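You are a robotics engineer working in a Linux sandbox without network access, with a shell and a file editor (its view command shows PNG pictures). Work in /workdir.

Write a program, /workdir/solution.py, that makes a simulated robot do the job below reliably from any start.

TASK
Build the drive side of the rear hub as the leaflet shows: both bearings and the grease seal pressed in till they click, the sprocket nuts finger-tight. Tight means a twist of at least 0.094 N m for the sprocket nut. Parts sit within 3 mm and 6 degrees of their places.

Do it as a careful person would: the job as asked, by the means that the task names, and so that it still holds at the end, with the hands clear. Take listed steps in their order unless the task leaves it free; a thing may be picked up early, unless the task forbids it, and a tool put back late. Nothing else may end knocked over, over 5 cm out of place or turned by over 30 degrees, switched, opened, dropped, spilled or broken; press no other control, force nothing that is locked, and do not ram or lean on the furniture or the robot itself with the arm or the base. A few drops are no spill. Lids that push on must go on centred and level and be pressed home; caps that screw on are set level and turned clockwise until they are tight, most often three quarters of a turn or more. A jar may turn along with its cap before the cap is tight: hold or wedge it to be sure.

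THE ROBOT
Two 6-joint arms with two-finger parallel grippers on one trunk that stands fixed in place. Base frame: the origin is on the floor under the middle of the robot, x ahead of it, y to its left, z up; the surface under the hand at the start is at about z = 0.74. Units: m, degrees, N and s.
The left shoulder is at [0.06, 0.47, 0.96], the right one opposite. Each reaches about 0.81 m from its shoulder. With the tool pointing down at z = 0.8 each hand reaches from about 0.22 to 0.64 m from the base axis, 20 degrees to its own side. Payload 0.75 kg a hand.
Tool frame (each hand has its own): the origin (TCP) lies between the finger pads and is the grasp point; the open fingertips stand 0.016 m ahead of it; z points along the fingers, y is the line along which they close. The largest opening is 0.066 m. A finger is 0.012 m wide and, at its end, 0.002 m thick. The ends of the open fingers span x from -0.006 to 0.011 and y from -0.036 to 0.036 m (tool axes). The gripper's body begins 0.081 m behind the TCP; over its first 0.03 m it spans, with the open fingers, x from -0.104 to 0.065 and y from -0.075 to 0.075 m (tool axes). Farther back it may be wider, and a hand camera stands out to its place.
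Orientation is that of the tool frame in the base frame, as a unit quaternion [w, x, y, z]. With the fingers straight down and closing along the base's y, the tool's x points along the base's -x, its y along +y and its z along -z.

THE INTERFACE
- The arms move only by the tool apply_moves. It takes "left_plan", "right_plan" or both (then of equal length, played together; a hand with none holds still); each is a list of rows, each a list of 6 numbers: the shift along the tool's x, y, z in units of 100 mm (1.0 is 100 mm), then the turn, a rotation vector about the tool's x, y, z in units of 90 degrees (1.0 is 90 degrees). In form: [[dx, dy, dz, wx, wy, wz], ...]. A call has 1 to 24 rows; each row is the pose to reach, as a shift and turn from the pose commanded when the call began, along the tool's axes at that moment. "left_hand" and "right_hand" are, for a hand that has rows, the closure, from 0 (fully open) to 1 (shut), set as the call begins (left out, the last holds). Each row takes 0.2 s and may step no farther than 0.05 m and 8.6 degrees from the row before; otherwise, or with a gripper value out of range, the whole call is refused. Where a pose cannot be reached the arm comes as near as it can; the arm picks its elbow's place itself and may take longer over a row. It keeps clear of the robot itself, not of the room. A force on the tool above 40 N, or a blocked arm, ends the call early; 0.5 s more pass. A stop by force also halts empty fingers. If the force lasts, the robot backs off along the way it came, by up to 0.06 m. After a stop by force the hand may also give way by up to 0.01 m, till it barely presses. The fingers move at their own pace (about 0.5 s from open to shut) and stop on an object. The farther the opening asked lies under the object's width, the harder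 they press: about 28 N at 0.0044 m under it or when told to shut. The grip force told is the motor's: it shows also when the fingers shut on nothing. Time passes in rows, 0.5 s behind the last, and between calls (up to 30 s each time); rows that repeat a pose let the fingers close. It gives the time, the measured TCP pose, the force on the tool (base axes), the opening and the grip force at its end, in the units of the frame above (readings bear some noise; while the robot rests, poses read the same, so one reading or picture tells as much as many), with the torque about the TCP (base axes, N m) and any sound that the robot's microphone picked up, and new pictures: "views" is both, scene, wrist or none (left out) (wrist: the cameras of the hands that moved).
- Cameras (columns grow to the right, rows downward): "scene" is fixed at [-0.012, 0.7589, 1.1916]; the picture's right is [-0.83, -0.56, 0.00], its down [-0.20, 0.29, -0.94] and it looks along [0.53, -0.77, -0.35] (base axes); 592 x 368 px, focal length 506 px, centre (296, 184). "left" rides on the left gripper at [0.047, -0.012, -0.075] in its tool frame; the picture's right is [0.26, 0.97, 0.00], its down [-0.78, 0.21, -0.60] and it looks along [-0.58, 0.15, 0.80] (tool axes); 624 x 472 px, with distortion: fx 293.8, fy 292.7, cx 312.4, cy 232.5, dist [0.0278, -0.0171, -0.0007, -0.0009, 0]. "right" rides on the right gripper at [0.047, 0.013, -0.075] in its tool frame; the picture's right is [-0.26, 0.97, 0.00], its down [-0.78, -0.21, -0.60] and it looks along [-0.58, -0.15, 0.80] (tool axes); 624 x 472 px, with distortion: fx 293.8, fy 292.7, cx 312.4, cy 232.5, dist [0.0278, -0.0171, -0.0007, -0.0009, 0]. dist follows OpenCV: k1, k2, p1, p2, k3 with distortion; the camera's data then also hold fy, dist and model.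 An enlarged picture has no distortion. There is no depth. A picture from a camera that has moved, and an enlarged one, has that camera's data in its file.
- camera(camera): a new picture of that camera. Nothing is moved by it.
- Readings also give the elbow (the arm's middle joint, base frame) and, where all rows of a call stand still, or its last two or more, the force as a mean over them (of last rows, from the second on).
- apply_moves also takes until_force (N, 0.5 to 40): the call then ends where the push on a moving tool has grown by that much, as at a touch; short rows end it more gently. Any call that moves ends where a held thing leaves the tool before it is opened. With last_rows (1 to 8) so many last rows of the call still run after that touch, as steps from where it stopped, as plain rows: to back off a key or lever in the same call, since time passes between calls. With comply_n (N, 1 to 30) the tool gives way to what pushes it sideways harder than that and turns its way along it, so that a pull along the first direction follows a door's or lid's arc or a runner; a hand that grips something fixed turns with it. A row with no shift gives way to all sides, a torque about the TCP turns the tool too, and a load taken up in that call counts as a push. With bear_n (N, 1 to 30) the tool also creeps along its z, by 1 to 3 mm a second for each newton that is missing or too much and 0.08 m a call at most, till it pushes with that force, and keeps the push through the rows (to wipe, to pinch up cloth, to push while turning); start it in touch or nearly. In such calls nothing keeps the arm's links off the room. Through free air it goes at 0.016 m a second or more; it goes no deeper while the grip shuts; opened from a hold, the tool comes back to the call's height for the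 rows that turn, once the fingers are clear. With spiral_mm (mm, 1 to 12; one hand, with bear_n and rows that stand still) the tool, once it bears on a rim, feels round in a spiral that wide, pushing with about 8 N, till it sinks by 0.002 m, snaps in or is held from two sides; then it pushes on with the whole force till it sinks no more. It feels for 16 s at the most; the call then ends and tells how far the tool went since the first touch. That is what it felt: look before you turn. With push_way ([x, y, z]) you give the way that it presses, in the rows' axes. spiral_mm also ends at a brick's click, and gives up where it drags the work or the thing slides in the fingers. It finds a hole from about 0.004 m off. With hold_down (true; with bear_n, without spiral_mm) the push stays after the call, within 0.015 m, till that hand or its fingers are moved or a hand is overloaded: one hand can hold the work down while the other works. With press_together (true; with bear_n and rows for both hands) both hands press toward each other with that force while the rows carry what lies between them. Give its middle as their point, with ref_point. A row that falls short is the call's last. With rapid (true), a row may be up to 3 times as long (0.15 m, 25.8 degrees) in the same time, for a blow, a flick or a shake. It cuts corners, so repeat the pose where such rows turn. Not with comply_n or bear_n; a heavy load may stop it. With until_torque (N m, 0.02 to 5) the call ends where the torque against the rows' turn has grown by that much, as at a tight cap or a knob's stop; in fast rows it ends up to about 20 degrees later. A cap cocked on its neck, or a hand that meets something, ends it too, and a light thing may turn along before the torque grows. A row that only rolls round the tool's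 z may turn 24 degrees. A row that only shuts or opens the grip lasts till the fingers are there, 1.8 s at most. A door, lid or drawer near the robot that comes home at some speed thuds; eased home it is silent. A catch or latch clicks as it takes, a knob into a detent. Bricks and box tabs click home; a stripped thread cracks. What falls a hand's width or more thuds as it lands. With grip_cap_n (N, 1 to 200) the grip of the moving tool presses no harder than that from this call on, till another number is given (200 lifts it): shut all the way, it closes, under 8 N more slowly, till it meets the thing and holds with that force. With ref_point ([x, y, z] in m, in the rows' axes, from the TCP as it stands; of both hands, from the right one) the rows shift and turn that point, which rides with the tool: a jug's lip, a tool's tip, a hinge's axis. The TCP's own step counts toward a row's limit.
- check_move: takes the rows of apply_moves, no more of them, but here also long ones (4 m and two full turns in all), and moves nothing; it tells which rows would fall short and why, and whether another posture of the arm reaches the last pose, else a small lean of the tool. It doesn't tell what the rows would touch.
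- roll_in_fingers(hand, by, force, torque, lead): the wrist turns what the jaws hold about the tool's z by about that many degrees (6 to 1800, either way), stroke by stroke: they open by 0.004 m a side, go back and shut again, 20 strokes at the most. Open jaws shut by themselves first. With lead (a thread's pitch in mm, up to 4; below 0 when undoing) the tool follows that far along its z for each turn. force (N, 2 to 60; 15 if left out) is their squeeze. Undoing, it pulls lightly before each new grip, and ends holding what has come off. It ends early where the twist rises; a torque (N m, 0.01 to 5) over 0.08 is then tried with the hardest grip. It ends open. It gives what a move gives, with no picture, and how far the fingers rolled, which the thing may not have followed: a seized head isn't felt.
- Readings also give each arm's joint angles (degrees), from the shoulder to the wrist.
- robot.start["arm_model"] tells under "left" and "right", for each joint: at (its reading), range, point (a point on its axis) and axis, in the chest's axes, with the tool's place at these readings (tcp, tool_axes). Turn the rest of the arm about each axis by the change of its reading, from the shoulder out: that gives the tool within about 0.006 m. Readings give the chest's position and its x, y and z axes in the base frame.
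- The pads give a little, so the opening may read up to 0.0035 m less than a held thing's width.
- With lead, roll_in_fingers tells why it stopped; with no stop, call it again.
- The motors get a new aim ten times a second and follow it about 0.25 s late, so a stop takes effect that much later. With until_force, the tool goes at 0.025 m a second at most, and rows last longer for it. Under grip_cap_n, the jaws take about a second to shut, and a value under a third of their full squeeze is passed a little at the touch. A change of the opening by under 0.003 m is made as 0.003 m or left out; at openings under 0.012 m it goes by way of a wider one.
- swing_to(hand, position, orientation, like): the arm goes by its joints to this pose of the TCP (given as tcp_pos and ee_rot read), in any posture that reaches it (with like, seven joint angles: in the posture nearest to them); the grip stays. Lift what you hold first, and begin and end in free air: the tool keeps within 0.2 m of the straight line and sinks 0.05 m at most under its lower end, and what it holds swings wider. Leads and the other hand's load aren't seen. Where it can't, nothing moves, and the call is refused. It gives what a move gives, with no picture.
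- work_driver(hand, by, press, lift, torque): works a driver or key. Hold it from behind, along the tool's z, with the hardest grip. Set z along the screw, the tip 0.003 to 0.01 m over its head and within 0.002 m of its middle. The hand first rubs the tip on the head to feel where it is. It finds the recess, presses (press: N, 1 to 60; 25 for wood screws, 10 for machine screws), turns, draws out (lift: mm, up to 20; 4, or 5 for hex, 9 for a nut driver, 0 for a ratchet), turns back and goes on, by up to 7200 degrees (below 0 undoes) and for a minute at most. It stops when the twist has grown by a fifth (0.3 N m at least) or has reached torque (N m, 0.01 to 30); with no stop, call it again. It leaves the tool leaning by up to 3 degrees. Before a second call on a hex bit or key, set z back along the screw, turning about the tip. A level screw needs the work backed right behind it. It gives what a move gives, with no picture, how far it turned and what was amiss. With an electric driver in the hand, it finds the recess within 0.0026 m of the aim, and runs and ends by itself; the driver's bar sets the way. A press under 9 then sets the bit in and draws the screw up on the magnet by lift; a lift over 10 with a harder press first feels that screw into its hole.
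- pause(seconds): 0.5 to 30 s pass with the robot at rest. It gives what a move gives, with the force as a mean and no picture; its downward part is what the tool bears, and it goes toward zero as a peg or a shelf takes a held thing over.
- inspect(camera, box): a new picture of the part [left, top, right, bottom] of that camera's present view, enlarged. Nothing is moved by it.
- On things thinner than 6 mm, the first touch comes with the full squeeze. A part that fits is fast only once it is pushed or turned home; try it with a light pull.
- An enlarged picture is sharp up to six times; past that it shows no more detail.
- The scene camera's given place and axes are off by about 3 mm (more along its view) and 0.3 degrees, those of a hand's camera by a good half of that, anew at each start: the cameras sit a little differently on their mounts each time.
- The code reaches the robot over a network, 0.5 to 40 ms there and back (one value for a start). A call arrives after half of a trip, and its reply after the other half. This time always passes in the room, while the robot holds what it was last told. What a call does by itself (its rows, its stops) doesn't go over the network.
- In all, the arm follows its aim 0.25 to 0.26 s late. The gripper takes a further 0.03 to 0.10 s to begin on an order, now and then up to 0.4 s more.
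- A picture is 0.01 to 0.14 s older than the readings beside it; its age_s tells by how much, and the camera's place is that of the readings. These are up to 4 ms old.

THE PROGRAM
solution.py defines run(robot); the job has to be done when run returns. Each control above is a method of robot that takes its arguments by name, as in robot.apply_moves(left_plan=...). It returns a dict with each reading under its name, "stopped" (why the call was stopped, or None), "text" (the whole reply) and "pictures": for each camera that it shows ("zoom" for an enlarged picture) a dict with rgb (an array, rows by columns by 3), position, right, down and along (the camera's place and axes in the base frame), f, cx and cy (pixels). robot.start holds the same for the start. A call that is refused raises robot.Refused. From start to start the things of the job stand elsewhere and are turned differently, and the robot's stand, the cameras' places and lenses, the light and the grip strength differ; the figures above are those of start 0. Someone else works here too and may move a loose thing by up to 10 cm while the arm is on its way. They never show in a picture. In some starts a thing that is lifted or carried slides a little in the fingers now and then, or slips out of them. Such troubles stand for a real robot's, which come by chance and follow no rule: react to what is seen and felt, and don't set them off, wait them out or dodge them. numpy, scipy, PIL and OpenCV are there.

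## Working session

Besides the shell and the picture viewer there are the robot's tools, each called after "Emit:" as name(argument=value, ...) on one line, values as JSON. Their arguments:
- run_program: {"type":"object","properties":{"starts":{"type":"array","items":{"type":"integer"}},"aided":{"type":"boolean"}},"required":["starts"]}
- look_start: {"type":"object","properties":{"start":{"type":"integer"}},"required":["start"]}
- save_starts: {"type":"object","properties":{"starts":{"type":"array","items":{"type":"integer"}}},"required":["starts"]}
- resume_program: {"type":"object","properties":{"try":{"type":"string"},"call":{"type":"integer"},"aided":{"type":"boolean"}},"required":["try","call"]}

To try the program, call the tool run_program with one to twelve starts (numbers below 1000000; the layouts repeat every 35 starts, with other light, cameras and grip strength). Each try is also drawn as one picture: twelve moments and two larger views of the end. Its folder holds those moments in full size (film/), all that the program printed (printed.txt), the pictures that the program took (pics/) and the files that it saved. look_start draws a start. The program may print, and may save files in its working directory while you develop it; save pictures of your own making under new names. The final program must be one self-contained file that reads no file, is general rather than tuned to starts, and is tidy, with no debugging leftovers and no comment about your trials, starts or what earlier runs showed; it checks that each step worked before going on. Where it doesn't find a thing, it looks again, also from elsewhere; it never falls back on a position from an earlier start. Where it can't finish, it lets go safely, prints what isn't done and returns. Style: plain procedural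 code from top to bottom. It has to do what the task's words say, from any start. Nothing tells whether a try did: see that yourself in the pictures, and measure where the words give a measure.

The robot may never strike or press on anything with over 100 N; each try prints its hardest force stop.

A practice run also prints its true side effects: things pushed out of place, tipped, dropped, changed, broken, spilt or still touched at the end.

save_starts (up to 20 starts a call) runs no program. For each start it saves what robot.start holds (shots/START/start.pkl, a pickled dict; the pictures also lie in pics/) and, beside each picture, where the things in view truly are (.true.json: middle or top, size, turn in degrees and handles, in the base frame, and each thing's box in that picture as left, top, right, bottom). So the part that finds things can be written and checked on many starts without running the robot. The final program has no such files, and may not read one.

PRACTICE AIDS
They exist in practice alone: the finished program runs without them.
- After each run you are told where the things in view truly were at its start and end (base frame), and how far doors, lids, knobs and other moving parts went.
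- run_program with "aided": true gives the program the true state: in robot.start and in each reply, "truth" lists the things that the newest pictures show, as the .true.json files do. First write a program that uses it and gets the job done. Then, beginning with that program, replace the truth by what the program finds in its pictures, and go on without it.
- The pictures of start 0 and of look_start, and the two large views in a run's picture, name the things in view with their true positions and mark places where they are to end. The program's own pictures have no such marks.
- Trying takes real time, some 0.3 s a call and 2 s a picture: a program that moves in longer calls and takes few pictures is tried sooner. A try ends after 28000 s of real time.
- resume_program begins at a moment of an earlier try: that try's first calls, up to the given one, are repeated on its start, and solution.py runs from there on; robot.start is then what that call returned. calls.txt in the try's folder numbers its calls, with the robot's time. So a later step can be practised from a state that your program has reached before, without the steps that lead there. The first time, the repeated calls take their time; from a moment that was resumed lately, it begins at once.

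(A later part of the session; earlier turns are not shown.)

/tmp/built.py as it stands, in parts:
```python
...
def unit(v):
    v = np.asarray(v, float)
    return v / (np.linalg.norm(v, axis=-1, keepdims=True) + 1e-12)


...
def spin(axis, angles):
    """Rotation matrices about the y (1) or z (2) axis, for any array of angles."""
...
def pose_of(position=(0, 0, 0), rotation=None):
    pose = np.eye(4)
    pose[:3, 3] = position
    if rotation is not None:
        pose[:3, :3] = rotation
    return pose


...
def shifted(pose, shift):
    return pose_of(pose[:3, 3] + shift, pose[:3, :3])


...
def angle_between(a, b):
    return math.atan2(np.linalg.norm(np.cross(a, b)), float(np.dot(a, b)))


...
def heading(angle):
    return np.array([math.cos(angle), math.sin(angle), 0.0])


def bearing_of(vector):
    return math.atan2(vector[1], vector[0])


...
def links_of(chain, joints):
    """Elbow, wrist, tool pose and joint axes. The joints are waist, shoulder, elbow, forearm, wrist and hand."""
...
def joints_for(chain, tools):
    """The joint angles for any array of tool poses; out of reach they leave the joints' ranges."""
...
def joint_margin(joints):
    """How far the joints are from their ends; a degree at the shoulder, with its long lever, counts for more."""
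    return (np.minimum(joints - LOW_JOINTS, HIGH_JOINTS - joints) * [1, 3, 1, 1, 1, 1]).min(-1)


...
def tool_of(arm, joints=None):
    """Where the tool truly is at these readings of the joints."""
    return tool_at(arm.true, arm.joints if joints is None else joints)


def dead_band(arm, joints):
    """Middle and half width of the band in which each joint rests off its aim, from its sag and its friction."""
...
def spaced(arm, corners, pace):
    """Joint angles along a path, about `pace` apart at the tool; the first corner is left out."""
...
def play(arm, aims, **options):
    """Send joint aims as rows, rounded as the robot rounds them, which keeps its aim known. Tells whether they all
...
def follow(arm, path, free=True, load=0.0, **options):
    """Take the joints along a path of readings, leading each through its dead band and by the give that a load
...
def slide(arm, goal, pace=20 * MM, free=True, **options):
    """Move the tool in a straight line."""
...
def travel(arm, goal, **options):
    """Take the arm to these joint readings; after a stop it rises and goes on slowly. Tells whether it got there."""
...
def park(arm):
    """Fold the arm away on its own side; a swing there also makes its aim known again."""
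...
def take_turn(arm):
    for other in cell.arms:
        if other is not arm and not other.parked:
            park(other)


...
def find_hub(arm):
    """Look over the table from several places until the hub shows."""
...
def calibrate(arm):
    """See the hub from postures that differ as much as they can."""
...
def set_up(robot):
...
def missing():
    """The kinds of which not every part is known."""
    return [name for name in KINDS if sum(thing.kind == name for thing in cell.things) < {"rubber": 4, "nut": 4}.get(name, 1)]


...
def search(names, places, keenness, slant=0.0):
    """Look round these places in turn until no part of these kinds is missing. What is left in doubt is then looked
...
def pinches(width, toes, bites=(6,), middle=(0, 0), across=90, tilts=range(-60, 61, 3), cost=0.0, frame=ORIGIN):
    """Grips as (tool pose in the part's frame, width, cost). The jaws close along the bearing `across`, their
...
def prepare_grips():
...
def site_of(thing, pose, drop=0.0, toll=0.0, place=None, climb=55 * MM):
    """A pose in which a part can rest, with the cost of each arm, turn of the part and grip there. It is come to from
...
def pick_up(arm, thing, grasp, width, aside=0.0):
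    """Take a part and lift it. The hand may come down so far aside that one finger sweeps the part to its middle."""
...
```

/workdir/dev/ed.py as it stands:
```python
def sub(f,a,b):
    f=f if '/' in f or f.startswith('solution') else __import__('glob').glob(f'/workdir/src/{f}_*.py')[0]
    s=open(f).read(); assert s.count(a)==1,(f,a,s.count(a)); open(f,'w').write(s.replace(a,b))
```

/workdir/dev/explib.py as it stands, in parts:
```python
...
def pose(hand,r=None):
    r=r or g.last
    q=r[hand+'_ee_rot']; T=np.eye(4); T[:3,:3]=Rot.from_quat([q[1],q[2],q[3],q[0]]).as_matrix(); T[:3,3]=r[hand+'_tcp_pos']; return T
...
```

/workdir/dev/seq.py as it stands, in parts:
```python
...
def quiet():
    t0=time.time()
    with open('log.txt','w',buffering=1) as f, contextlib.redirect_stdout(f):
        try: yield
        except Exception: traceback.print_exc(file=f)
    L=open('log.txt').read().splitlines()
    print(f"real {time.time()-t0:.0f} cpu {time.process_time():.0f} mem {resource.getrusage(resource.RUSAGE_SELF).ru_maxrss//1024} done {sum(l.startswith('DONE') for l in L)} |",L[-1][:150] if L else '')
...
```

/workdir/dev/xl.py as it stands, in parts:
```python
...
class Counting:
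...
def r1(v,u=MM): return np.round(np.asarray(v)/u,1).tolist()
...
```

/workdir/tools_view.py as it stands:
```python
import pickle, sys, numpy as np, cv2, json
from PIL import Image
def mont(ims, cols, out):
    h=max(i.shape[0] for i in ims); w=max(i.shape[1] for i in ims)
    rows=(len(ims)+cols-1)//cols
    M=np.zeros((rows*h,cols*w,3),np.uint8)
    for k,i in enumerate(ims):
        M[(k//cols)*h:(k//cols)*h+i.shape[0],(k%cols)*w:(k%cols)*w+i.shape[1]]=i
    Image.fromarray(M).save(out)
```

```bash
cd /workdir; cat solution.py | head -60; cat runs/064*/printed.txt | cut -c1-150 | head -60
```

```text
import sys; sys.path.insert(0,'/workdir/dev')
from seq import *
def run(robot):
  with quiet():
    begin(robot,'062_start13/stock'); LOG.callers=set(); D=[]; arm=cell.arms[1]
    def J(q1,q2,tilt): return np.array([10,q1,q2,0,180-tilt-q1-q2,q6])*DEG
    def go(q,pace=.03): return follow(arm,spaced(arm,[arm.joints,q],pace),free=False)
    def rise(d=3):
        q=arm.joints.copy(); a=joints_for(arm.told,arm.aim); a[1]=q[1]
        play(arm,[a-np.array([0,d,0,0,0,0])*DEG*(i+1)/3 for i in range(3)]); lag=(arm.joints-joints_for(arm.told,arm.aim))[1]/DEG
        D.append((name,q,lag,arm.joints.copy(),arm.wrench)); return lag
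    for name in ('sprocket','carrier',None):
        if name:
            th=[t for t in cell.things if t.kind==name][0]; K=KINDS[name]
            site=site_of(th,th.pose); k,g=np.unravel_index((site.cost[1]+K.costs).argmin(),site.cost[1].shape); th.pose=th.pose@K.turns[k]
            print(name,pick_up(arm,th,K.grips[g],K.widths[g]),r1(arm.joints,DEG),'lag',rise()); q0=arm.joints.copy()
            slide(arm,shifted(tool_of(arm),UP*.06))
            go(np.r_[10*DEG,arm.joints[1:]])
        q6=np.clip(arm.joints[5]/DEG,-150,150)
        for q2,tilt in ((75,15),(50,15),(25,45),(50,45),(25,15)):
            out=[]; go(J(30,q2+15,tilt))
            for q1 in range(38,82,4):
                if q1+q2>118 or not 14<180-tilt-q1-q2<120: continue
                go(J(q1,q2,tilt)); lag=rise(); out.append(f'{q1}:{lag:.1f}')
                if lag>2.8: break
            print(name,q2,tilt,' '.join(out))
            a=joints_for(arm.told,arm.aim); a[4]=min(a[4]+50*DEG,118*DEG); play(arm,[a]); a[2]=max(a[2],(122*DEG-arm.joints[1])); a[4]=np.pi+35*DEG-a[1]-a[2]; play(arm,[a]); go(np.r_[a[0],30*DEG,a[2:]],.012)
        if name:
            put_on_tray(arm,th.taken_at)
    pickle.dump(D,open('D.pkl','wb'))
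real 302 cpu 4 mem 137 done 0 |      at ['run', '<module>', '_run_code', '_run_module_as_main'] right [0.5123, -0.3894, 0.767] [10.4, 60.0, 0.0, 53.8,
```

```bash
cd /workdir; cut -c1-200 runs/064_start13/log.txt | head -50; echo; cut -c1-140 runs/063_start13/log.txt | head -40; echo; sed -n '/== sprocket right/,/DONE sprocket/p' runs/062_start17/log.txt | cut -c1-190 | head -40
```

```text
sprocket True [60.0, 52.6, 67.1, -12.2, 51.9, -129.7] lag 2.9136197274152855
  !! 138 apply_moves stopped in row 5 (right hand): the held thing left the tool; the commanded pose is now the measured one
sprocket 75 15 38:1.3 42:1.1
sprocket 50 15 38:1.1 42:1.1 46:1.1 50:1.4 54:1.8 58:1.7 62:1.7 66:1.7
sprocket 25 45 38:1.3 42:1.4 46:1.6 50:1.5 54:1.9 58:2.1 62:2.5 66:2.2 70:2.5 74:2.6 78:2.1
  !! 192 apply_moves stopped in row 5 (right hand): the force on the tool passed its limit at 40 N (the readings are from after the stop); the commanded pose is now the measured one
     at ['run', '<module>', '_run_code', '_run_module_as_main'] right [0.5402, -0.3821, 0.7578] [10.0, 60.9, 0.0, 51.2, 0.8, 91.6, -133.6] [-9.3, -0.4, 1.8] 0.0
sprocket 50 45 38:0.2 42:0.6 46:0.8 50:0.9 54:1.0 58:1.1 62:1.0 66:1.2
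sprocket 25 15 38:-1.0 42:-0.6 46:0.3 50:0.5 54:-0.1 58:0.5 62:0.6 66:0.7 70:0.8 74:1.5 78:1.4
carrier True [43.6, 64.2, 49.0, 17.4, 33.0, 151.8] lag 2.1874622834951474
  !! 260 apply_moves stopped in row 3 (right hand): the force on the tool passed its limit at 40 N (the readings are from after the stop); the commanded pose is now the measured one
     at ['follow', 'slide', 'run', '<module>', '_run_code'] right [0.5143, 0.0092, 0.8395] [43.7, 51.0, 0.0, 57.7, 14.5, 40.1, 155.3] [2.5, 2.3, -1.6] 0.0536
  !! 263 apply_moves stopped in row 3 (right hand): the force on the tool passed its limit at 40 N (the readings are from after the stop); the commanded pose is now the measured one
     at ['follow', 'go', 'run', '<module>', '_run_code'] right [0.6655, -0.3256, 0.7965] [10.0, 50.2, 0.0, 65.9, 16.7, 39.8, 153.2] [-7.5, -1.3, -1.0] 0.054
  !! 265 apply_moves stopped in row 3 (right hand): the force on the tool passed its limit at 40 N (the readings are from after the stop); the commanded pose is now the measured one
     at ['follow', 'go', 'run', '<module>', '_run_code'] right [0.6387, -0.3308, 0.7834] [10.1, 48.7, 0.0, 70.3, 15.5, 42.0, 150.8] [-11.1, -2.7, -1.3] 0.0536
carrier 75 15 38:2.3 42:1.6
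carrier 50 15 38:1.1 42:1.6 46:1.5 50:1.8 54:1.9 58:1.9 62:2.6 66:2.6
carrier 25 45 38:-0.8 42:0.1 46:0.9 50:1.1 54:1.9 58:3.0
  !! 306 apply_moves stopped in row 3 (right hand): the force on the tool passed its limit at 40 N (the readings are from after the stop); the commanded pose is now the measured one
     at ['run', '<module>', '_run_code', '_run_module_as_main'] right [0.722, -0.3504, 1.0028] [10.0, 45.7, 0.0, 37.4, 1.0, 60.5, 149.6] [-10.5, -1.7, -4.0] 0.0532
carrier 50 45 38:1.0 42:0.9 46:1.8 50:2.4 54:2.2 58:2.6 62:2.8 66:2.9
carrier 25 15 38:-1.3 42:-0.1 46:0.4 50:0.6 54:1.3 58:2.2 62:1.8 66:2.5 70:3.2
  !! 366 apply_moves right hand out of reach, approached as far as the arm can: row 1 (row 1: the arm can't take that pose from this posture; short by 0.0 m and 3.0 degrees)
None 75 15 38:-0.4 42:0.3
  !! 392 apply_moves stopped in row 3 (right hand): the force on the tool passed its limit at 40 N (the readings are from after the stop); the commanded pose is now the measured one
     at ['follow', 'go', 'run', '<module>', '_run_code'] right [0.6457, -0.3586, 0.7592] [9.9, 53.8, 0.0, 63.3, 3.3, 47.8, 147.2] [7.3, 1.4, 3.6] 0.066
None 50 15 38:-5.6 42:-4.8 46:-4.2 50:-2.9 54:-1.9 58:-0.8 62:0.0 66:1.0
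None 25 45 38:-0.7 42:-0.6 46:-0.0 50:0.2 54:-0.1 58:0.6 62:0.6 66:0.9 70:1.0 74:0.9 78:0.7
  !! 422 apply_moves stopped in row 4 (right hand): the force on the tool passed its limit at 40 N (the readings are from after the stop); the commanded pose is now the measured one
     at ['run', '<module>', '_run_code', '_run_module_as_main'] right [0.5576, -0.3786, 0.7639] [10.4, 60.6, 0.0, 49.5, 0.0, 89.3, 149.5] [-2.8, 0.0, 2.3] 0.0656
None 50 45 38:0.9 42:1.1 46:1.0 50:1.2 54:1.4 58:0.9 62:1.2 66:1.1
None 25 15 38:0.5 42:0.3 46:0.5 50:1.0 54:1.0 58:0.9 62:1.3 66:1.3 70:1.5 74:1.6 78:1.6
  !! 470 apply_moves stopped in row 3 (right hand): the force on the tool passed its limit at 58 N (the readings are from after the stop); the commanded pose is now the measured one
     at ['run', '<module>', '_run_code', '_run_module_as_main'] right [0.5123, -0.3894, 0.767] [10.4, 60.0, 0.0, 53.8, -0.7, 97.7, 153.8] [-10.6, -2.6, 2.1] 0.066

True
picked q [63.3 50.9] aim-q [-5.05 -1.31] F [  9. -15. -20.] 27 tau [8.3 0.4]
+0.0 -2.0 /1  q [63.3 48.6] aim-q [-5.   -1.03] F [ 12. -20. -17.] 29 tau [ 6.6 -1.3]
+0.0 -2.0 /1  q [63.2 46.4] aim-q [-4.95 -0.82] F [  8. -16. -16.] 24 tau [7.3 0.5]
+0.0 -2.0 /1  q [63.2 44.6] aim-q [-4.88 -1.01] F [  9. -14. -17.] 23 tau [8.  1.2]
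+0.0 -2.0 /1  q [63.2 42.8] aim-q [-4.86 -1.25] F [  9. -15. -16.] 24 tau [7.8 0.9]
  !! 138 apply_moves stopped in row 1 (left hand): the force on the tool passed its limit at 40 N (the readings are from after the stop); th
     at ['jog', 'run', '<module>', '_run_code', '_run_module_as_main'] left [0.3429, -0.082, 0.8277] [59.8, 51.9, 0.0, 54.0, 11.3, 57.4, 130
-1.0 +0.0 /1 STOP q [63.1 42.8] aim-q [ 0.02 -0.05] F [-4.  7. -2.] 8 tau [2.3 2.9]
-1.0 +0.0 /1  q [63.2 43. ] aim-q [-1.02 -0.22] F [  7. -11.  -6.] 14 tau [ 2.6 -0.9]
-1.0 +0.0 /1  q [63.2 43. ] aim-q [-2.01 -0.25] F [  0.  -2. -10.] 10 tau [5.9 2.9]
+0.0 -2.0 /1  q [63.1 41.8] aim-q [-1.97 -1.06] F [  1.  -2. -10.] 11 tau [6.6 3.4]
+0.0 -2.0 /1  q [63.1 40.5] aim-q [-1.93 -1.75] F [  3.  -5. -11.] 13 tau [6.6 2.8]
+0.0 +2.0 /1  q [63.1 40.6] aim-q [-1.93  0.14] F [ 10. -18.  -9.] 22 tau [ 3.2 -2.1]
+0.0 +2.0 /1  q [63.  43.5] aim-q [-1.89 -0.7 ] F [ 10. -17. -11.] 22 tau [ 4.4 -1.3]
-1.0 +0.0 /1  q [63.  43.5] aim-q [-2.85 -0.71] F [  4. -10. -13.] 17 tau [6.8 1.6]
+1.0 +0.0 /1  q [62.9 43.5] aim-q [-1.83 -0.7 ] F [ 10. -18.  -9.] 22 tau [ 3.  -2.2]
+1.0 +0.0 /1  q [62.9 43.5] aim-q [-0.81 -0.69] F [ 1. -2. -7.] 8 tau [4.3 2. ]
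+1.0 +0.0 /1  q [62.9 43.5] aim-q [ 0.19 -0.7 ] F [-5.  7. -3.] 9 tau [3.2 3.5]
+1.0 +0.0 /1  q [63.7 43.5] aim-q [ 0.44 -0.67] F [-2.  3. -1.] 3 tau [1.5 1.6]
+0.0 -2.0 /1  q [64.  41.9] aim-q [ 0.15 -1.12] F [-8. 14. -3.] 17 tau [4.  5.5]
+0.0 +2.0 /1  q [64.  42.7] aim-q [0.09 0.11] F [ 0. -2. -1.] 2 tau [0.7 0.1]
+0.0 +2.0 /1  q [64.  44.5] aim-q [0.05 0.36] F [ 0. -1. -2.] 2 tau [1.1 0.4]
+0.0 +2.0 /1  q [64.1 46.6] aim-q [0.02 0.25] F [ 2. -2. -2.] 3 tau [1. 0.]
+0.0 +2.0 /1  q [64.1 48.8] aim-q [-0.01  0.13] F [ 2. -3. -3.] 5 tau [ 1.2 -0.2]
  !! 156 apply_moves stopped in row 2 (left hand): the force on the tool passed its limit at 40 N (the readings are from after the stop); th
     at ['follow', 'run', '<module>', '_run_code', '_run_module_as_main'] left [0.3316, -0.062, 0.7919] [59.8, 52.8, 0.0, 58.6, 11.4, 56.7, 
+1.5 +0.0 /1  q [64.1 48.5] aim-q [-0.37 -0.18] F [ 2. -3. -4.] 5 tau [1.7 0.3]
+0.0 -16.0 /12  q [64.1 33. ] aim-q [-0.35 -0.71] F [-9. 15. -7.] 19 tau [6.  6.5]
  !! 161 apply_moves stopped in row 2 (left hand): the force on the tool passed its limit at 40 N (the readings are from after the stop); th
     at ['follow', 'run', '<module>', '_run_code', '_run_module_as_main'] left [0.3407, -0.0759, 0.8118] [59.8, 52.8, 0.0, 55.1, 11.0, 57.1,
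+1.5 +0.0 /1  q [64.  48.1] aim-q [-0.29  0.58] F [-4.  7. -4.] 9 tau [3.6 3.7]
+0.0 -16.0 /3  q [64.  32.6] aim-q [-0.32  0.12] F [-9. 16. -6.] 19 tau [5.6 6.3]
  !! 166 apply_moves stopped in row 2 (left hand): the force on the tool passed its limit at 40 N (the readings are from after the stop); th
     at ['follow', 'run', '<module>', '_run_code', '_run_module_as_main'] left [0.3397, -0.0756, 0.8121] [59.9, 52.7, 0.0, 55.1, 11.0, 57.4,
+0.0 +0.0 /1  q [64.  48.4] aim-q [-1.75  0.63] F [  9. -17. -11.] 22 tau [ 3.4 -2.1]
+0.0 -16.0 /12  q [63.9 33.4] aim-q [-1.65 -0.36] F [ -2.   1. -10.] 11 tau [7.  4.4]
  !! 171 apply_moves stopped in row 2 (left hand): the force on the tool passed its limit at 40 N (the readings are from after the stop); th
     at ['follow', 'run', '<module>', '_run_code', '_run_module_as_main'] left [0.335, -0.0668, 0.8121] [59.8, 51.1, 0.0, 58.1, 11.1, 57.1, 
+0.0 +0.0 /1  q [62.3 48.4] aim-q [-0.05  0.83] F [ 1. -2. -2.] 3 tau [ 0.6 -0.2]

== sprocket right [-107. -269.   10.] t 0 -> [-0. -0. 91.] t 0 cost 0.9 3.2 tilt 45 45 w 44.5 rise 18
  !! 762 apply_moves stopped in row 4 (right hand): the held thing left the tool; the commanded pose is now the measured one
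   PICK FAILED 0.0 True
   refound ['sprocket [-106.4, -273.4, 12.8] t0 0.92'] sim 1139 real 1803 call 770
== sprocket right [-106. -273.   10.] t 0 -> [-0. -0. 91.] t 0 cost 0.9 3.3 tilt 45 45 w 44.5 rise 18
  !! 779 apply_moves stopped in row 4 (right hand): the held thing left the tool; the commanded pose is now the measured one
   PICK FAILED 0.0 True
   refound ['sprocket [-102.7, -272.2, 12.8] t0 0.90'] sim 1158 real 1837 call 787
== sprocket right [-103. -272.   10.] t 0 -> [-0. -0. 91.] t 0 cost 0.8 3.4 tilt 42 42 w 44.5 rise 18
  !! 799 apply_moves stopped in row 4 (right hand): the held thing left the tool; the commanded pose is now the measured one
   PICK FAILED 0.0 True
   refound ['sprocket [-100.8, -275.6, 13.0] t0 0.91'] sim 1185 real 1878 call 807
== sprocket right [-101. -276.   10.] t 0 -> [-0. -0. 91.] t 0 cost 1.3 3.5 tilt 42 42 w 44.5 rise 18
  !! 817 apply_moves stopped in row 4 (right hand): the held thing left the tool; the commanded pose is now the measured one
   PICK FAILED 0.0 True
   refound ['sprocket [-104.2, -278.6, 13.0] t0 0.92'] sim 1205 real 1913 call 825
== sprocket right [-104. -279.   10.] t 0 -> [-0. -0. 91.] t 0 cost 0.9 3.8 tilt 45 45 w 44.5 rise 18
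  !! 835 apply_moves stopped in row 4 (right hand): the held thing left the tool; the commanded pose is now the measured one
   PICK FAILED 0.0 True
   refound ['sprocket [-103.9, -280.4, 12.8] t0 0.92'] sim 1232 real 1956 call 843
== sprocket right [-104. -280.   10.] t 0 -> [-0. -0. 91.] t 0 cost 1.0 3.3 tilt 45 45 w 44.5 rise 18
  !! 852 apply_moves stopped in row 3 (right hand): the held thing left the tool; the commanded pose is now the measured one
   seen sprocket 0.24 383 [-0.7 -0.2  6.2  8.5 10.7  0.4]
   seen sprocket 0.19 432 [ -1.8  -2.3  13.3  14.5 -21.5   0.6]
   refound ['sprocket [-90.7, -278.6, 12.8] t0 0.91'] sim 1263 real 2017 call 874
   NOT HOME
== sprocket right [ -91. -279.   10.] t 0 -> [-0. -0. 91.] t 0 cost 0.9 3.3 tilt 45 45 w 44.5 rise 18
   in [-0.3  0.1 -1.7] [-0.3  0.1 -1.7] 1.3
   rise 16.1 16.5
   seen sprocket 0.96 348 [ 0.   0.3 -0.7  0.   0.2  0.1]
DONE sprocket sim 1291 real 2051 call 901
```

```bash
cd /workdir; export OMP_NUM_THREADS=1; python3 - <<'E'
import sys; sys.path.insert(0,'dev')
from ed import sub
sub('75','pinches(44.5, (1.5,), (3.5,), 50','pinches(44.5, (1,), (6.5,), 50')
E
cat > solution.py <<'E'
import sys; sys.path.insert(0,'/workdir/dev')
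from seq import *
from dv import *
def run(robot):
  with quiet():
    r=Counting(robot); dv.set_up(r); prepare_grips()
    for arm in cell.arms: park(arm)
    for arm in cell.arms: find_hub(arm) and calibrate(arm)
    search(CIRCLES,[np.array([-0.03,-.23,0])],1); print('missing',missing(),[r1(a.true.shoulder) for a in cell.arms])
    def ramp(arm,rate,total=4):
        q=arm.joints.copy(); a=joints_for(arm.told,arm.aim); a0=a[1]; n=round(total/rate)
        ok=play(arm,[a-np.array([0,rate*(i+1),0,0,0,0])*DEG for i in range(n)])
        lag=(arm.joints-joints_for(arm.told,arm.aim))[1]/DEG; mid,half=dead_band(arm,q)
        return ok,(q-arm.joints)[1]/DEG,lag,(q[1]-a0)/DEG,(mid[1]-arm.bias[1])/DEG,arm.wrench[2]
    def series(arm,tilt,tag,axes=None):
        sh=arm.true.shoulder; b=bearing_of(np.array([-.05,-.15 if arm.hand=='right' else 0,0])-sh)
        t=tool_of(arm); own=bearing_of(t[:3,3]-sh); R=spin(2,b-own)@t[:3,:3]
        for rad in np.arange(.44,.78,.03):
            q=joints_for(arm.true,pose_of(np.r_[(sh+rad*heading(b))[:2],.17],R))
            if joint_margin(q)<0: break
            if not follow(arm,spaced(arm,[arm.joints,q],.008 if arm.held else .03),free=False): print('stopped on way'); return
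            ok,mv,lag,l0,mid,fz=ramp(arm,.4)
            w=links_of(arm.true,q)[1]-sh
            print(f'{tag} {arm.hand} R{rad:.2f} w{np.hypot(*w[:2]):.3f} q {r1(q[1:3],DEG)} mid {mid:.2f} down {l0:.2f} up {lag:.2f} moved {mv:.2f} fz {fz:.0f} gap {arm.gap/MM:.0f}',ok)
            if mv<.4 or not ok: return
    for arm in cell.arms:
        take_turn(arm); sh=arm.true.shoulder; b=bearing_of(-sh)
        q=joints_for(arm.true,pose_of(np.r_[(sh+.42*heading(b))[:2],.17],spin(2,b)@spin(1,150*DEG))); travel(arm,q); series(arm,30,'empty'); park(arm)
    th=[t for t in cell.things if t.kind=='sprocket'][0]; K=KINDS['sprocket']
    side=0 if np.linalg.norm(cell.arms[0].true.shoulder[:2]-th.pose[:2,3])<.69 else 1; arm=cell.arms[side]
    site=site_of(th,th.pose); tools=th.pose@K.turns[:,None]@K.grips; J=joints_for(arm.true,tools)
    out=((tools[...,:2,2]*unit((th.pose[:3,3]-arm.true.shoulder)[:2])).sum(-1))
    c=site.cost[side]+20*np.abs(out-math.sin((48 if side==0 else 40)*DEG)); k,g=np.unravel_index(c.argmin(),c.shape); th.pose=th.pose@K.turns[k]
    print('pick',arm.hand,r1(J[k,g],DEG),'tilt',round(angle_between(tools[k,g,:3,2],-UP)/DEG)); ok=pick_up(arm,th,K.grips[g],K.widths[g]); print(ok,r1(arm.joints,DEG),arm.gap,'lag',r1((arm.joints-joints_for(arm.told,arm.aim))[1:3],DEG))
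    if not ok: return
    for i in range(7):
        ok=slide(arm,shifted(tool_of(arm),UP*.02),pace=.003,free=False); print(' lift',ok,r1(arm.joints[1:3],DEG),r1(tool_of(arm)[2,3]),'lag',r1((arm.joints-joints_for(arm.told,arm.aim))[1:3],DEG))
        if not ok: return
    series(arm,0,'sprocket')
E
python3 -c "import ast;ast.parse(open('solution.py').read())"
```

```text
(no output)
```

Emit:
run_program(starts=[13,10,7,17,0])

```text
start 13: the program ran to its end; ended at 233 s after 123 calls; force stops 0; side effects: hub sprocket is still touched; picture: runs/065_start13/film.png
truly, at the start (base frame, m): distance tube middle [0.378, 0.374, 0.772], turned -67.0 degrees; sealing ring middle [0.55, 0.5, 0.765], turned -90.0 degrees; cush rubber middle [0.276, 0.36, 0.756], turned 141.0 degrees; cush rubber middle [0.552, 0.399, 0.759], turned -2.0 degrees; cush rubber middle [0.469, 0.422, 0.759], turned -24.0 degrees; cush rubber middle [0.51, 0.56, 0.759], turned 80.0 degrees; flanged sleeve middle [0.284, 0.124, 0.753], turned 49.0 degrees; sprocket carrier middle [0.525, 0.015, 0.769], turned -90.0 degrees; axle collar middle [0.408, 0.545, 0.759], turned 60.0 degrees; rear sprocket middle [0.373, -0.07, 0.762], turned -90.0 degrees; hub bearing middle [0.584, 0.559, 0.755], turned 98.0 degrees; carrier bearing middle [0.506, -0.091, 0.755], turned 104.0 degrees; grease seal middle [0.474, -0.237, 0.744], turned 92.0 degrees; sprocket nut middle [0.423, 0.36, 0.754], turned 101.0 degrees; sprocket nut middle [0.377, 0.444, 0.754], turned 146.0 degrees; sprocket nut middle [0.53, 0.333, 0.754], turned -79.0 degrees
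truly, at the end (base frame, m): distance tube middle [0.378, 0.374, 0.772], turned -67.0 degrees; cush rubber middle [0.469, 0.422, 0.759], turned -24.0 degrees; sprocket carrier middle [0.525, 0.015, 0.769], turned -90.0 degrees; axle collar middle [0.408, 0.545, 0.759], turned 60.0 degrees; rear sprocket middle [0.633, 0.117, 0.919], turned -64.0 degrees; carrier bearing middle [0.506, -0.091, 0.755], turned 104.0 degrees; grease seal middle [0.474, -0.237, 0.744], turned 92.0 degrees; sprocket nut middle [0.438, 0.068, 0.754], turned -54.0 degrees; rear hub middle [0.48, 0.2, 0.813], turned -90.0 degrees; leaflet middle [0.777, 0.265, 0.873], turned -80.0 degrees; hub job board middle [0.445, 0.2, 0.754], turned -90.0 degrees
real 148 cpu 5 mem 225 done 0 | sprocket left R0.68 w0.536 q [56.1, 53.8] mid 1.97 down 0.76 up 4.75 moved 0.02 fz -15 gap 44 True

start 10: the program ran to its end; ended at 174 s after 98 calls; force stops 2, the hardest at 40 N; side effects: hub sprocket is still touched; picture: runs/065_start10/film.png
truly, at the start (base frame, m): distance tube middle [0.321, 0.227, 0.772], turned -16.0 degrees; sealing ring middle [0.55, 0.45, 0.765], turned -90.0 degrees; cush rubber middle [0.327, 0.318, 0.759], turned 151.0 degrees; cush rubber middle [0.384, 0.374, 0.759], turned 180.0 degrees; cush rubber middle [0.612, 0.214, 0.754], turned 178.0 degrees; cush rubber middle [0.445, 0.486, 0.759], turned -90.0 degrees; flanged sleeve middle [0.41, 0.442, 0.756], turned 37.0 degrees; sprocket carrier middle [0.555, -0.041, 0.769], turned -50.0 degrees; axle collar middle [0.297, 0.384, 0.759], turned -89.0 degrees; rear sprocket middle [0.373, -0.12, 0.762], turned -90.0 degrees; hub bearing middle [0.555, 0.397, 0.755], turned 65.0 degrees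; carrier bearing middle [0.56, -0.165, 0.755], turned -90.0 degrees; grease seal middle [0.485, -0.165, 0.753], turned -90.0 degrees; sprocket nut middle [0.381, 0.508, 0.754], turned -30.0 degrees; sprocket nut middle [0.554, 0.334, 0.754], turned 153.0 degrees; sprocket nut middle [0.312, 0.181, 0.754], turned 12.0 degrees
truly, at the end (base frame, m): distance tube middle [0.321, 0.227, 0.772], turned -16.0 degrees; sealing ring middle [0.55, 0.45, 0.765], turned -90.0 degrees; cush rubber middle [0.327, 0.318, 0.759], turned 151.0 degrees; cush rubber middle [0.384, 0.374, 0.759], turned 180.0 degrees; cush rubber middle [0.612, 0.214, 0.754], turned 178.0 degrees; cush rubber middle [0.445, 0.486, 0.759], turned -90.0 degrees; flanged sleeve middle [0.41, 0.442, 0.756], turned 37.0 degrees; sprocket carrier middle [0.555, -0.041, 0.769], turned -50.0 degrees; rear sprocket middle [0.37, -0.117, 0.764], turned -88.0 degrees; hub bearing middle [0.555, 0.397, 0.755], turned 65.0 degrees; carrier bearing middle [0.56, -0.165, 0.755], turned -90.0 degrees; grease seal middle [0.485, -0.165, 0.753], turned -90.0 degrees; sprocket nut middle [0.554, 0.334, 0.754], turned 153.0 degrees; sprocket nut middle [0.312, 0.181, 0.754], turned 12.0 degrees; sprocket nut middle [0.363, 0.081, 0.754], turned 95.0 degrees; hub job board middle [0.445, 0.15, 0.754], turned -90.0 degrees
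real 102 cpu 5 mem 227 done 0 |  lift False [69.6, 53.9] 23.6 lag [0.0, -0.1]

start 7: the program ran to its end; ended at 223 s after 120 calls; force stops 0; side effects: hub sprocket is still touched; picture: runs/065_start7/film.png
truly, at the start (base frame, m): distance tube middle [0.5, 0.465, 0.772], turned -2.0 degrees; sealing ring middle [0.65, 0.45, 0.765], turned -90.0 degrees; cush rubber middle [0.565, 0.293, 0.759], turned -106.0 degrees; cush rubber middle [0.379, 0.268, 0.755], turned -3.0 degrees; cush rubber middle [0.587, 0.487, 0.759], turned -5.0 degrees; cush rubber middle [0.429, 0.511, 0.759], turned 68.0 degrees; flanged sleeve middle [0.428, 0.185, 0.756], turned 43.0 degrees; sprocket carrier middle [0.625, -0.035, 0.769], turned -90.0 degrees; axle collar middle [0.452, 0.278, 0.759], turned 133.0 degrees; rear sprocket middle [0.473, -0.12, 0.762], turned -90.0 degrees; hub bearing middle [0.659, 0.32, 0.755], turned -179.0 degrees; carrier bearing middle [0.5, -0.004, 0.755], turned 46.0 degrees; grease seal middle [0.618, -0.174, 0.753], turned -74.0 degrees; sprocket nut middle [0.456, 0.053, 0.754], turned -148.0 degrees; sprocket nut middle [0.396, 0.375, 0.754], turned 81.0 degrees; sprocket nut middle [0.532, 0.417, 0.754], turned 24.0 degrees
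truly, at the end (base frame, m): distance tube middle [0.5, 0.465, 0.772], turned -2.0 degrees; sealing ring middle [0.65, 0.45, 0.765], turned -90.0 degrees; cush rubber middle [0.565, 0.293, 0.759], turned -106.0 degrees; cush rubber middle [0.379, 0.268, 0.755], turned -3.0 degrees; cush rubber middle [0.587, 0.487, 0.759], turned -5.0 degrees; cush rubber middle [0.429, 0.511, 0.759], turned 68.0 degrees; flanged sleeve middle [0.428, 0.185, 0.756], turned 43.0 degrees; sprocket carrier middle [0.625, -0.035, 0.769], turned -90.0 degrees; axle collar middle [0.452, 0.278, 0.759], turned 133.0 degrees; rear sprocket middle [0.57, -0.032, 0.918], turned -87.0 degrees; hub bearing middle [0.659, 0.32, 0.755], turned -179.0 degrees; carrier bearing middle [0.5, -0.004, 0.755], turned 46.0 degrees; grease seal middle [0.618, -0.174, 0.753], turned -74.0 degrees; sprocket nut middle [0.456, 0.053, 0.754], turned -148.0 degrees; sprocket nut middle [0.396, 0.375, 0.754], turned 81.0 degrees; sprocket nut middle [0.532, 0.417, 0.754], turned 24.0 degrees
real 138 cpu 5 mem 225 done 0 | sprocket right R0.68 w0.564 q [60.8, 38.3] mid 2.03 down 0.75 up 4.76 moved -0.01 fz -12 gap 43 True

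start 17: the program ran to its end; ended at 225 s after 124 calls; force stops 0; side effects: none; picture: runs/065_start17/film.png
truly, at the start (base frame, m): distance tube middle [0.731, 0.411, 0.75], turned -89.0 degrees; sealing ring middle [0.65, 0.35, 0.765], turned -90.0 degrees; cush rubber middle [0.545, 0.2, 0.759], turned -90.0 degrees; cush rubber middle [0.545, 0.262, 0.759], turned -90.0 degrees; cush rubber middle [0.454, 0.277, 0.759], turned -69.0 degrees; cush rubber middle [0.545, 0.386, 0.759], turned -90.0 degrees; flanged sleeve middle [0.481, 0.205, 0.756], turned 172.0 degrees; sprocket carrier middle [0.625, -0.135, 0.769], turned -90.0 degrees; axle collar middle [0.722, 0.268, 0.752], turned -89.0 degrees; rear sprocket middle [0.473, -0.22, 0.762], turned -90.0 degrees; hub bearing middle [0.384, 0.201, 0.753], turned 128.0 degrees; carrier bearing middle [0.659, -0.251, 0.755], turned 72.0 degrees; grease seal middle [0.515, -0.37, 0.744], turned 48.0 degrees; sprocket nut middle [0.671, 0.227, 0.754], turned -32.0 degrees; sprocket nut middle [0.626, 0.201, 0.754], turned 92.0 degrees; sprocket nut middle [0.404, 0.089, 0.754], turned -151.0 degrees
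truly, at the end (base frame, m): distance tube middle [0.731, 0.411, 0.75], turned -89.0 degrees; sealing ring middle [0.65, 0.35, 0.765], turned -90.0 degrees; cush rubber middle [0.545, 0.2, 0.759], turned -90.0 degrees; cush rubber middle [0.545, 0.262, 0.759], turned -90.0 degrees; cush rubber middle [0.454, 0.277, 0.759], turned -69.0 degrees; cush rubber middle [0.545, 0.386, 0.759], turned -90.0 degrees; flanged sleeve middle [0.481, 0.205, 0.756], turned 172.0 degrees; sprocket carrier middle [0.625, -0.135, 0.769], turned -90.0 degrees; axle collar middle [0.722, 0.268, 0.752], turned -89.0 degrees; rear sprocket middle [0.556, -0.145, 0.776], turned -99.0 degrees; hub bearing middle [0.384, 0.201, 0.753], turned 128.0 degrees; carrier bearing middle [0.659, -0.251, 0.755], turned 72.0 degrees; sprocket nut middle [0.671, 0.227, 0.754], turned -32.0 degrees; sprocket nut middle [0.626, 0.201, 0.754], turned 92.0 degrees; sprocket nut middle [0.404, 0.089, 0.754], turned -151.0 degrees; sprocket nut middle [0.404, -0.072, 0.754], turned -47.0 degrees
real 136 cpu 5 mem 222 done 0 | sprocket right R0.71 w0.595 q [74.3, 12.2] mid 2.16 down -0.11 up 0.95 moved 2.98 fz -4 gap 0 True

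start 0: the program ran to its end; ended at 222 s after 120 calls; force stops 0; side effects: hub sprocket is still touched; picture: runs/065_start0/film.png
truly, at the start (base frame, m): distance tube middle [0.63, 0.356, 0.772], turned -63.0 degrees; sealing ring middle [0.6, 0.3, 0.765], turned -90.0 degrees; cush rubber middle [0.46, 0.147, 0.759], turned 121.0 degrees; cush rubber middle [0.473, 0.337, 0.759], turned -98.0 degrees; cush rubber middle [0.503, 0.24, 0.759], turned 101.0 degrees; cush rubber middle [0.393, 0.245, 0.759], turned 92.0 degrees; flanged sleeve middle [0.356, 0.146, 0.756], turned -144.0 degrees; sprocket carrier middle [0.575, -0.185, 0.769], turned -90.0 degrees; axle collar middle [0.346, 0.085, 0.759], turned 138.0 degrees; rear sprocket middle [0.423, -0.27, 0.762], turned -90.0 degrees; hub bearing middle [0.643, 0.251, 0.755], turned 49.0 degrees; carrier bearing middle [0.657, -0.305, 0.753], turned -119.0 degrees; grease seal middle [0.517, -0.301, 0.753], turned 2.0 degrees; sprocket nut middle [0.404, 0.067, 0.754], turned -90.0 degrees; sprocket nut middle [0.351, -0.093, 0.754], turned -132.0 degrees; sprocket nut middle [0.561, 0.16, 0.754], turned -86.0 degrees
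truly, at the end (base frame, m): distance tube middle [0.63, 0.356, 0.772], turned -63.0 degrees; sealing ring middle [0.6, 0.3, 0.765], turned -90.0 degrees; cush rubber middle [0.46, 0.147, 0.759], turned 121.0 degrees; cush rubber middle [0.473, 0.337, 0.759], turned -98.0 degrees; cush rubber middle [0.503, 0.24, 0.759], turned 101.0 degrees; cush rubber middle [0.393, 0.245, 0.759], turned 92.0 degrees; flanged sleeve middle [0.356, 0.146, 0.756], turned -144.0 degrees; sprocket carrier middle [0.575, -0.185, 0.769], turned -90.0 degrees; axle collar middle [0.346, 0.085, 0.759], turned 138.0 degrees; rear sprocket middle [0.597, -0.005, 0.907], turned -75.0 degrees; hub bearing middle [0.643, 0.251, 0.755], turned 49.0 degrees; carrier bearing middle [0.657, -0.305, 0.753], turned -119.0 degrees; grease seal middle [0.517, -0.301, 0.753], turned 2.0 degrees; sprocket nut middle [0.404, 0.067, 0.754], turned -90.0 degrees; sprocket nut middle [0.351, -0.093, 0.754], turned -132.0 degrees; sprocket nut middle [0.561, 0.16, 0.754], turned -86.0 degrees
real 136 cpu 5 mem 221 done 0 | sprocket right R0.68 w0.554 q [57.7, 42.9] mid 2.04 down 0.74 up 4.68 moved 0.05 fz -11 gap 43 True
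```

```bash
cd /workdir; for s in 13 10 7 17 0; do echo "-- $s"; grep -v "^empty" runs/065_start$s/log.txt | grep -v "^ lift True\|^missing" | cut -c1-150 | sed 's/sprocket //; s/ True$//'; done; for s in 13 7 0; do for h in left right; do echo -n "$s $h: "; grep "^empty $h" runs/065_start$s/log.txt | awk '{printf "%s:%s/%s/%s ",substr($4,2),$9,$11,$13}'; echo; done; done
```

```text
-- 13
pick left [-72.8, 64.8, 67.9, 91.2, 28.0, 69.7] tilt 54
True [-72.8, 61.3, 69.0, 87.7, 28.1, 74.5] 0.0436 lag [3.2, 0.4]
left R0.44 w0.301 q [18.5, 119.0] mid 1.10 down 1.99 up 2.18 moved 3.83 fz -9 gap 44
left R0.47 w0.330 q [22.7, 112.6] mid 1.20 down 0.50 up 2.05 moved 2.44 fz -11 gap 44
left R0.50 w0.359 q [26.9, 106.0] mid 1.31 down 0.57 up 2.35 moved 2.23 fz -11 gap 44
left R0.53 w0.389 q [31.1, 99.0] mid 1.43 down 0.79 up 2.45 moved 2.33 fz -10 gap 44
left R0.56 w0.418 q [35.5, 91.5] mid 1.53 down 0.69 up 2.68 moved 2.01 fz -11 gap 44
left R0.59 w0.448 q [40.0, 83.5] mid 1.64 down 0.77 up 2.85 moved 1.93 fz -11 gap 44
left R0.62 w0.477 q [44.9, 74.8] mid 1.75 down 0.82 up 2.86 moved 1.97 fz -11 gap 44
left R0.65 w0.507 q [50.1, 65.1] mid 1.86 down 0.75 up 3.25 moved 1.50 fz -10 gap 44
left R0.68 w0.536 q [56.1, 53.8] mid 1.97 down 0.76 up 4.75 moved 0.02 fz -15 gap 44
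-- 10
pick left [-54.4, 70.4, 53.6, -61.3, 21.7, -95.8] tilt 51
  !! 94 apply_moves stopped in row 4 (left hand): the force on the tool passed its limit at 40 N (the readings are from after the stop); the commanded
     at ['follow', 'slide', 'pick_up', 'run', '<module>'] left [0.3955, -0.1103, 0.7632] [54.4, 58.5, 0.0, 65.1, 57.6, 22.9, 100.6] [-0.8, 1.2, 0.1] 0
True [-54.4, 69.7, 53.9, -57.6, 22.8, -100.6] 0.0437 lag [-0.0, 0.1]
  !! 97 apply_moves stopped in row 7 (left hand): the force on the tool passed its limit at 40 N (the readings are from after the stop); the commanded
     at ['follow', 'slide', 'run', '<module>', '_run_code'] left [0.3955, -0.1093, 0.763] [54.4, 58.4, 0.0, 65.1, 56.3, 23.0, 104.2] [0.4, 0.7, 1.1] 0
 lift False [69.6, 53.9] 23.6 lag [0.0, -0.1]
-- 7
pick right [54.9, 52.9, 87.0, -86.2, 25.3, -69.0] tilt 45
True [55.0, 48.8, 87.1, -76.9, 26.3, -79.5] 0.0432 lag [2.7, 0.2]
right R0.44 w0.328 q [18.1, 111.3] mid 1.14 down 2.00 up 1.91 moved 4.10 fz -9 gap 43
right R0.47 w0.357 q [22.6, 104.7] mid 1.25 down 0.54 up 2.11 moved 2.44 fz -10 gap 43
right R0.50 w0.386 q [27.1, 97.8] mid 1.36 down 0.60 up 2.27 moved 2.34 fz -8 gap 43
right R0.53 w0.416 q [31.7, 90.3] mid 1.47 down 0.57 up 2.61 moved 1.94 fz -11 gap 43
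right R0.56 w0.445 q [36.4, 82.4] mid 1.59 down 0.69 up 2.68 moved 2.03 fz -10 gap 43
right R0.59 w0.475 q [41.5, 73.7] mid 1.70 down 0.77 up 3.07 moved 1.70 fz -11 gap 43
right R0.62 w0.504 q [46.9, 63.9] mid 1.81 down 0.86 up 3.17 moved 1.69 fz -9 gap 43
right R0.65 w0.534 q [53.1, 52.6] mid 1.92 down 0.85 up 3.42 moved 1.43 fz -10 gap 43
right R0.68 w0.564 q [60.8, 38.3] mid 2.03 down 0.75 up 4.76 moved -0.01 fz -12 gap 43
-- 17
pick right [48.4, 46.8, 101.5, -97.1, 26.9, -46.7] tilt 45
True [48.2, 42.1, 102.1, -89.5, 26.0, -55.9] 0.0433 lag [2.6, 0.1]
right R0.44 w0.329 q [18.4, 111.1] mid 1.15 down 2.34 up 2.18 moved 4.16 fz -9 gap 43
right R0.47 w0.358 q [22.9, 104.5] mid 1.25 down 0.45 up 2.32 moved 2.14 fz -9 gap 43
right R0.50 w0.387 q [27.4, 97.6] mid 1.36 down 0.61 up 2.52 moved 2.08 fz -9 gap 43
right R0.53 w0.417 q [32.0, 90.2] mid 1.48 down 0.59 up 2.55 moved 2.03 fz -11 gap 43
right R0.56 w0.446 q [36.8, 82.2] mid 1.59 down 0.57 up 2.69 moved 1.89 fz -10 gap 43
right R0.59 w0.476 q [41.8, 73.5] mid 1.70 down 0.61 up 2.93 moved 1.68 fz -10 gap 43
right R0.62 w0.505 q [47.3, 63.7] mid 1.81 down 0.86 up 3.22 moved 1.64 fz -11 gap 43
  !! 118 apply_moves stopped in row 3 (right hand): the held thing left the tool; the commanded pose is now the measured one
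right R0.65 w0.535 q [53.5, 52.3] mid 1.92 down -0.90 up 1.28 moved 1.80 fz -3 gap 0
right R0.68 w0.565 q [61.1, 37.9] mid 2.03 down -1.08 up 1.23 moved 1.71 fz -0 gap 0
right R0.71 w0.595 q [74.3, 12.2] mid 2.16 down -0.11 up 0.95 moved 2.98 fz -4 gap 0
-- 0
pick right [32.0, 36.5, 130.1, -143.2, 31.6, -12.7] tilt 45
True [32.1, 29.3, 130.8, -135.1, 26.4, -22.4] 0.0434 lag [1.8, -0.0]
right R0.44 w0.315 q [15.3, 113.6] mid 1.13 down 0.40 up 2.01 moved 2.40 fz -9 gap 43
right R0.47 w0.345 q [20.0, 107.0] mid 1.25 down 0.56 up 2.19 moved 2.36 fz -10 gap 43
right R0.50 w0.375 q [24.6, 100.1] mid 1.36 down 0.70 up 2.52 moved 2.19 fz -11 gap 43
right R0.53 w0.405 q [29.3, 92.8] mid 1.48 down 0.58 up 2.58 moved 2.01 fz -10 gap 43
right R0.56 w0.435 q [34.1, 85.0] mid 1.59 down 0.69 up 2.80 moved 1.89 fz -11 gap 43
right R0.59 w0.464 q [39.1, 76.5] mid 1.70 down 0.82 up 2.93 moved 1.89 fz -9 gap 43
right R0.62 w0.494 q [44.6, 67.1] mid 1.81 down 0.67 up 3.17 moved 1.50 fz -10 gap 43
right R0.65 w0.524 q [50.6, 56.2] mid 1.92 down 0.60 up 3.40 moved 1.20 fz -10 gap 43
right R0.68 w0.554 q [57.7, 42.9] mid 2.04 down 0.74 up 4.68 moved 0.05 fz -11 gap 43
13 left: 0.340:0.89/0.50/1.50 0.370:0.97/-0.16/1.67 0.400:1.08/0.06/1.79 0.430:1.17/0.01/1.78 0.460:1.27/0.12/2.15 0.490:1.36/0.29/2.12 0.520:1.46/0.42/2.14 0.550:1.56/0.26/2.67 0.580:1.65/-0.38/3.19 
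13 right: 0.340:0.89/0.14/1.35 0.370:0.98/0.02/1.71 0.400:1.08/0.28/1.77 0.430:1.18/0.27/1.85 0.460:1.27/0.31/2.05 0.490:1.36/0.15/2.33 0.520:1.46/0.48/2.20 0.550:1.56/0.53/2.26 0.580:1.66/-0.09/3.26 
7 left: 0.341:0.89/0.02/1.47 0.371:0.98/0.12/1.50 0.401:1.08/0.05/1.67 0.431:1.17/0.19/1.90 0.461:1.27/0.30/2.00 0.491:1.36/0.10/2.27 0.521:1.46/0.13/2.26 0.551:1.56/0.24/2.36 0.581:1.66/0.08/2.80 
7 right: 0.341:0.89/0.08/1.51 0.371:0.98/0.09/1.61 0.401:1.08/0.13/1.69 0.431:1.18/0.31/1.82 0.461:1.27/0.19/2.04 0.491:1.37/0.23/2.17 0.521:1.46/0.28/2.21 0.551:1.55/0.01/2.31 0.581:1.66/0.60/2.35 
0 left: 0.340:0.88/0.34/1.48 0.370:0.97/-0.01/1.61 0.400:1.07/0.07/1.76 0.430:1.16/0.05/1.81 0.460:1.26/0.09/2.07 0.490:1.35/0.06/2.04 0.520:1.45/0.32/2.23 0.550:1.54/0.03/2.26 0.580:1.65/0.12/2.82 
0 right: 0.340:0.89/0.06/1.54 0.370:0.98/0.14/1.77 0.400:1.08/0.24/1.83 0.430:1.18/0.32/2.10 0.460:1.27/0.29/2.06 0.490:1.36/0.05/2.08 0.520:1.46/0.23/2.38 0.550:1.55/0.01/2.66 0.580:1.66/0.08/2.84 
```

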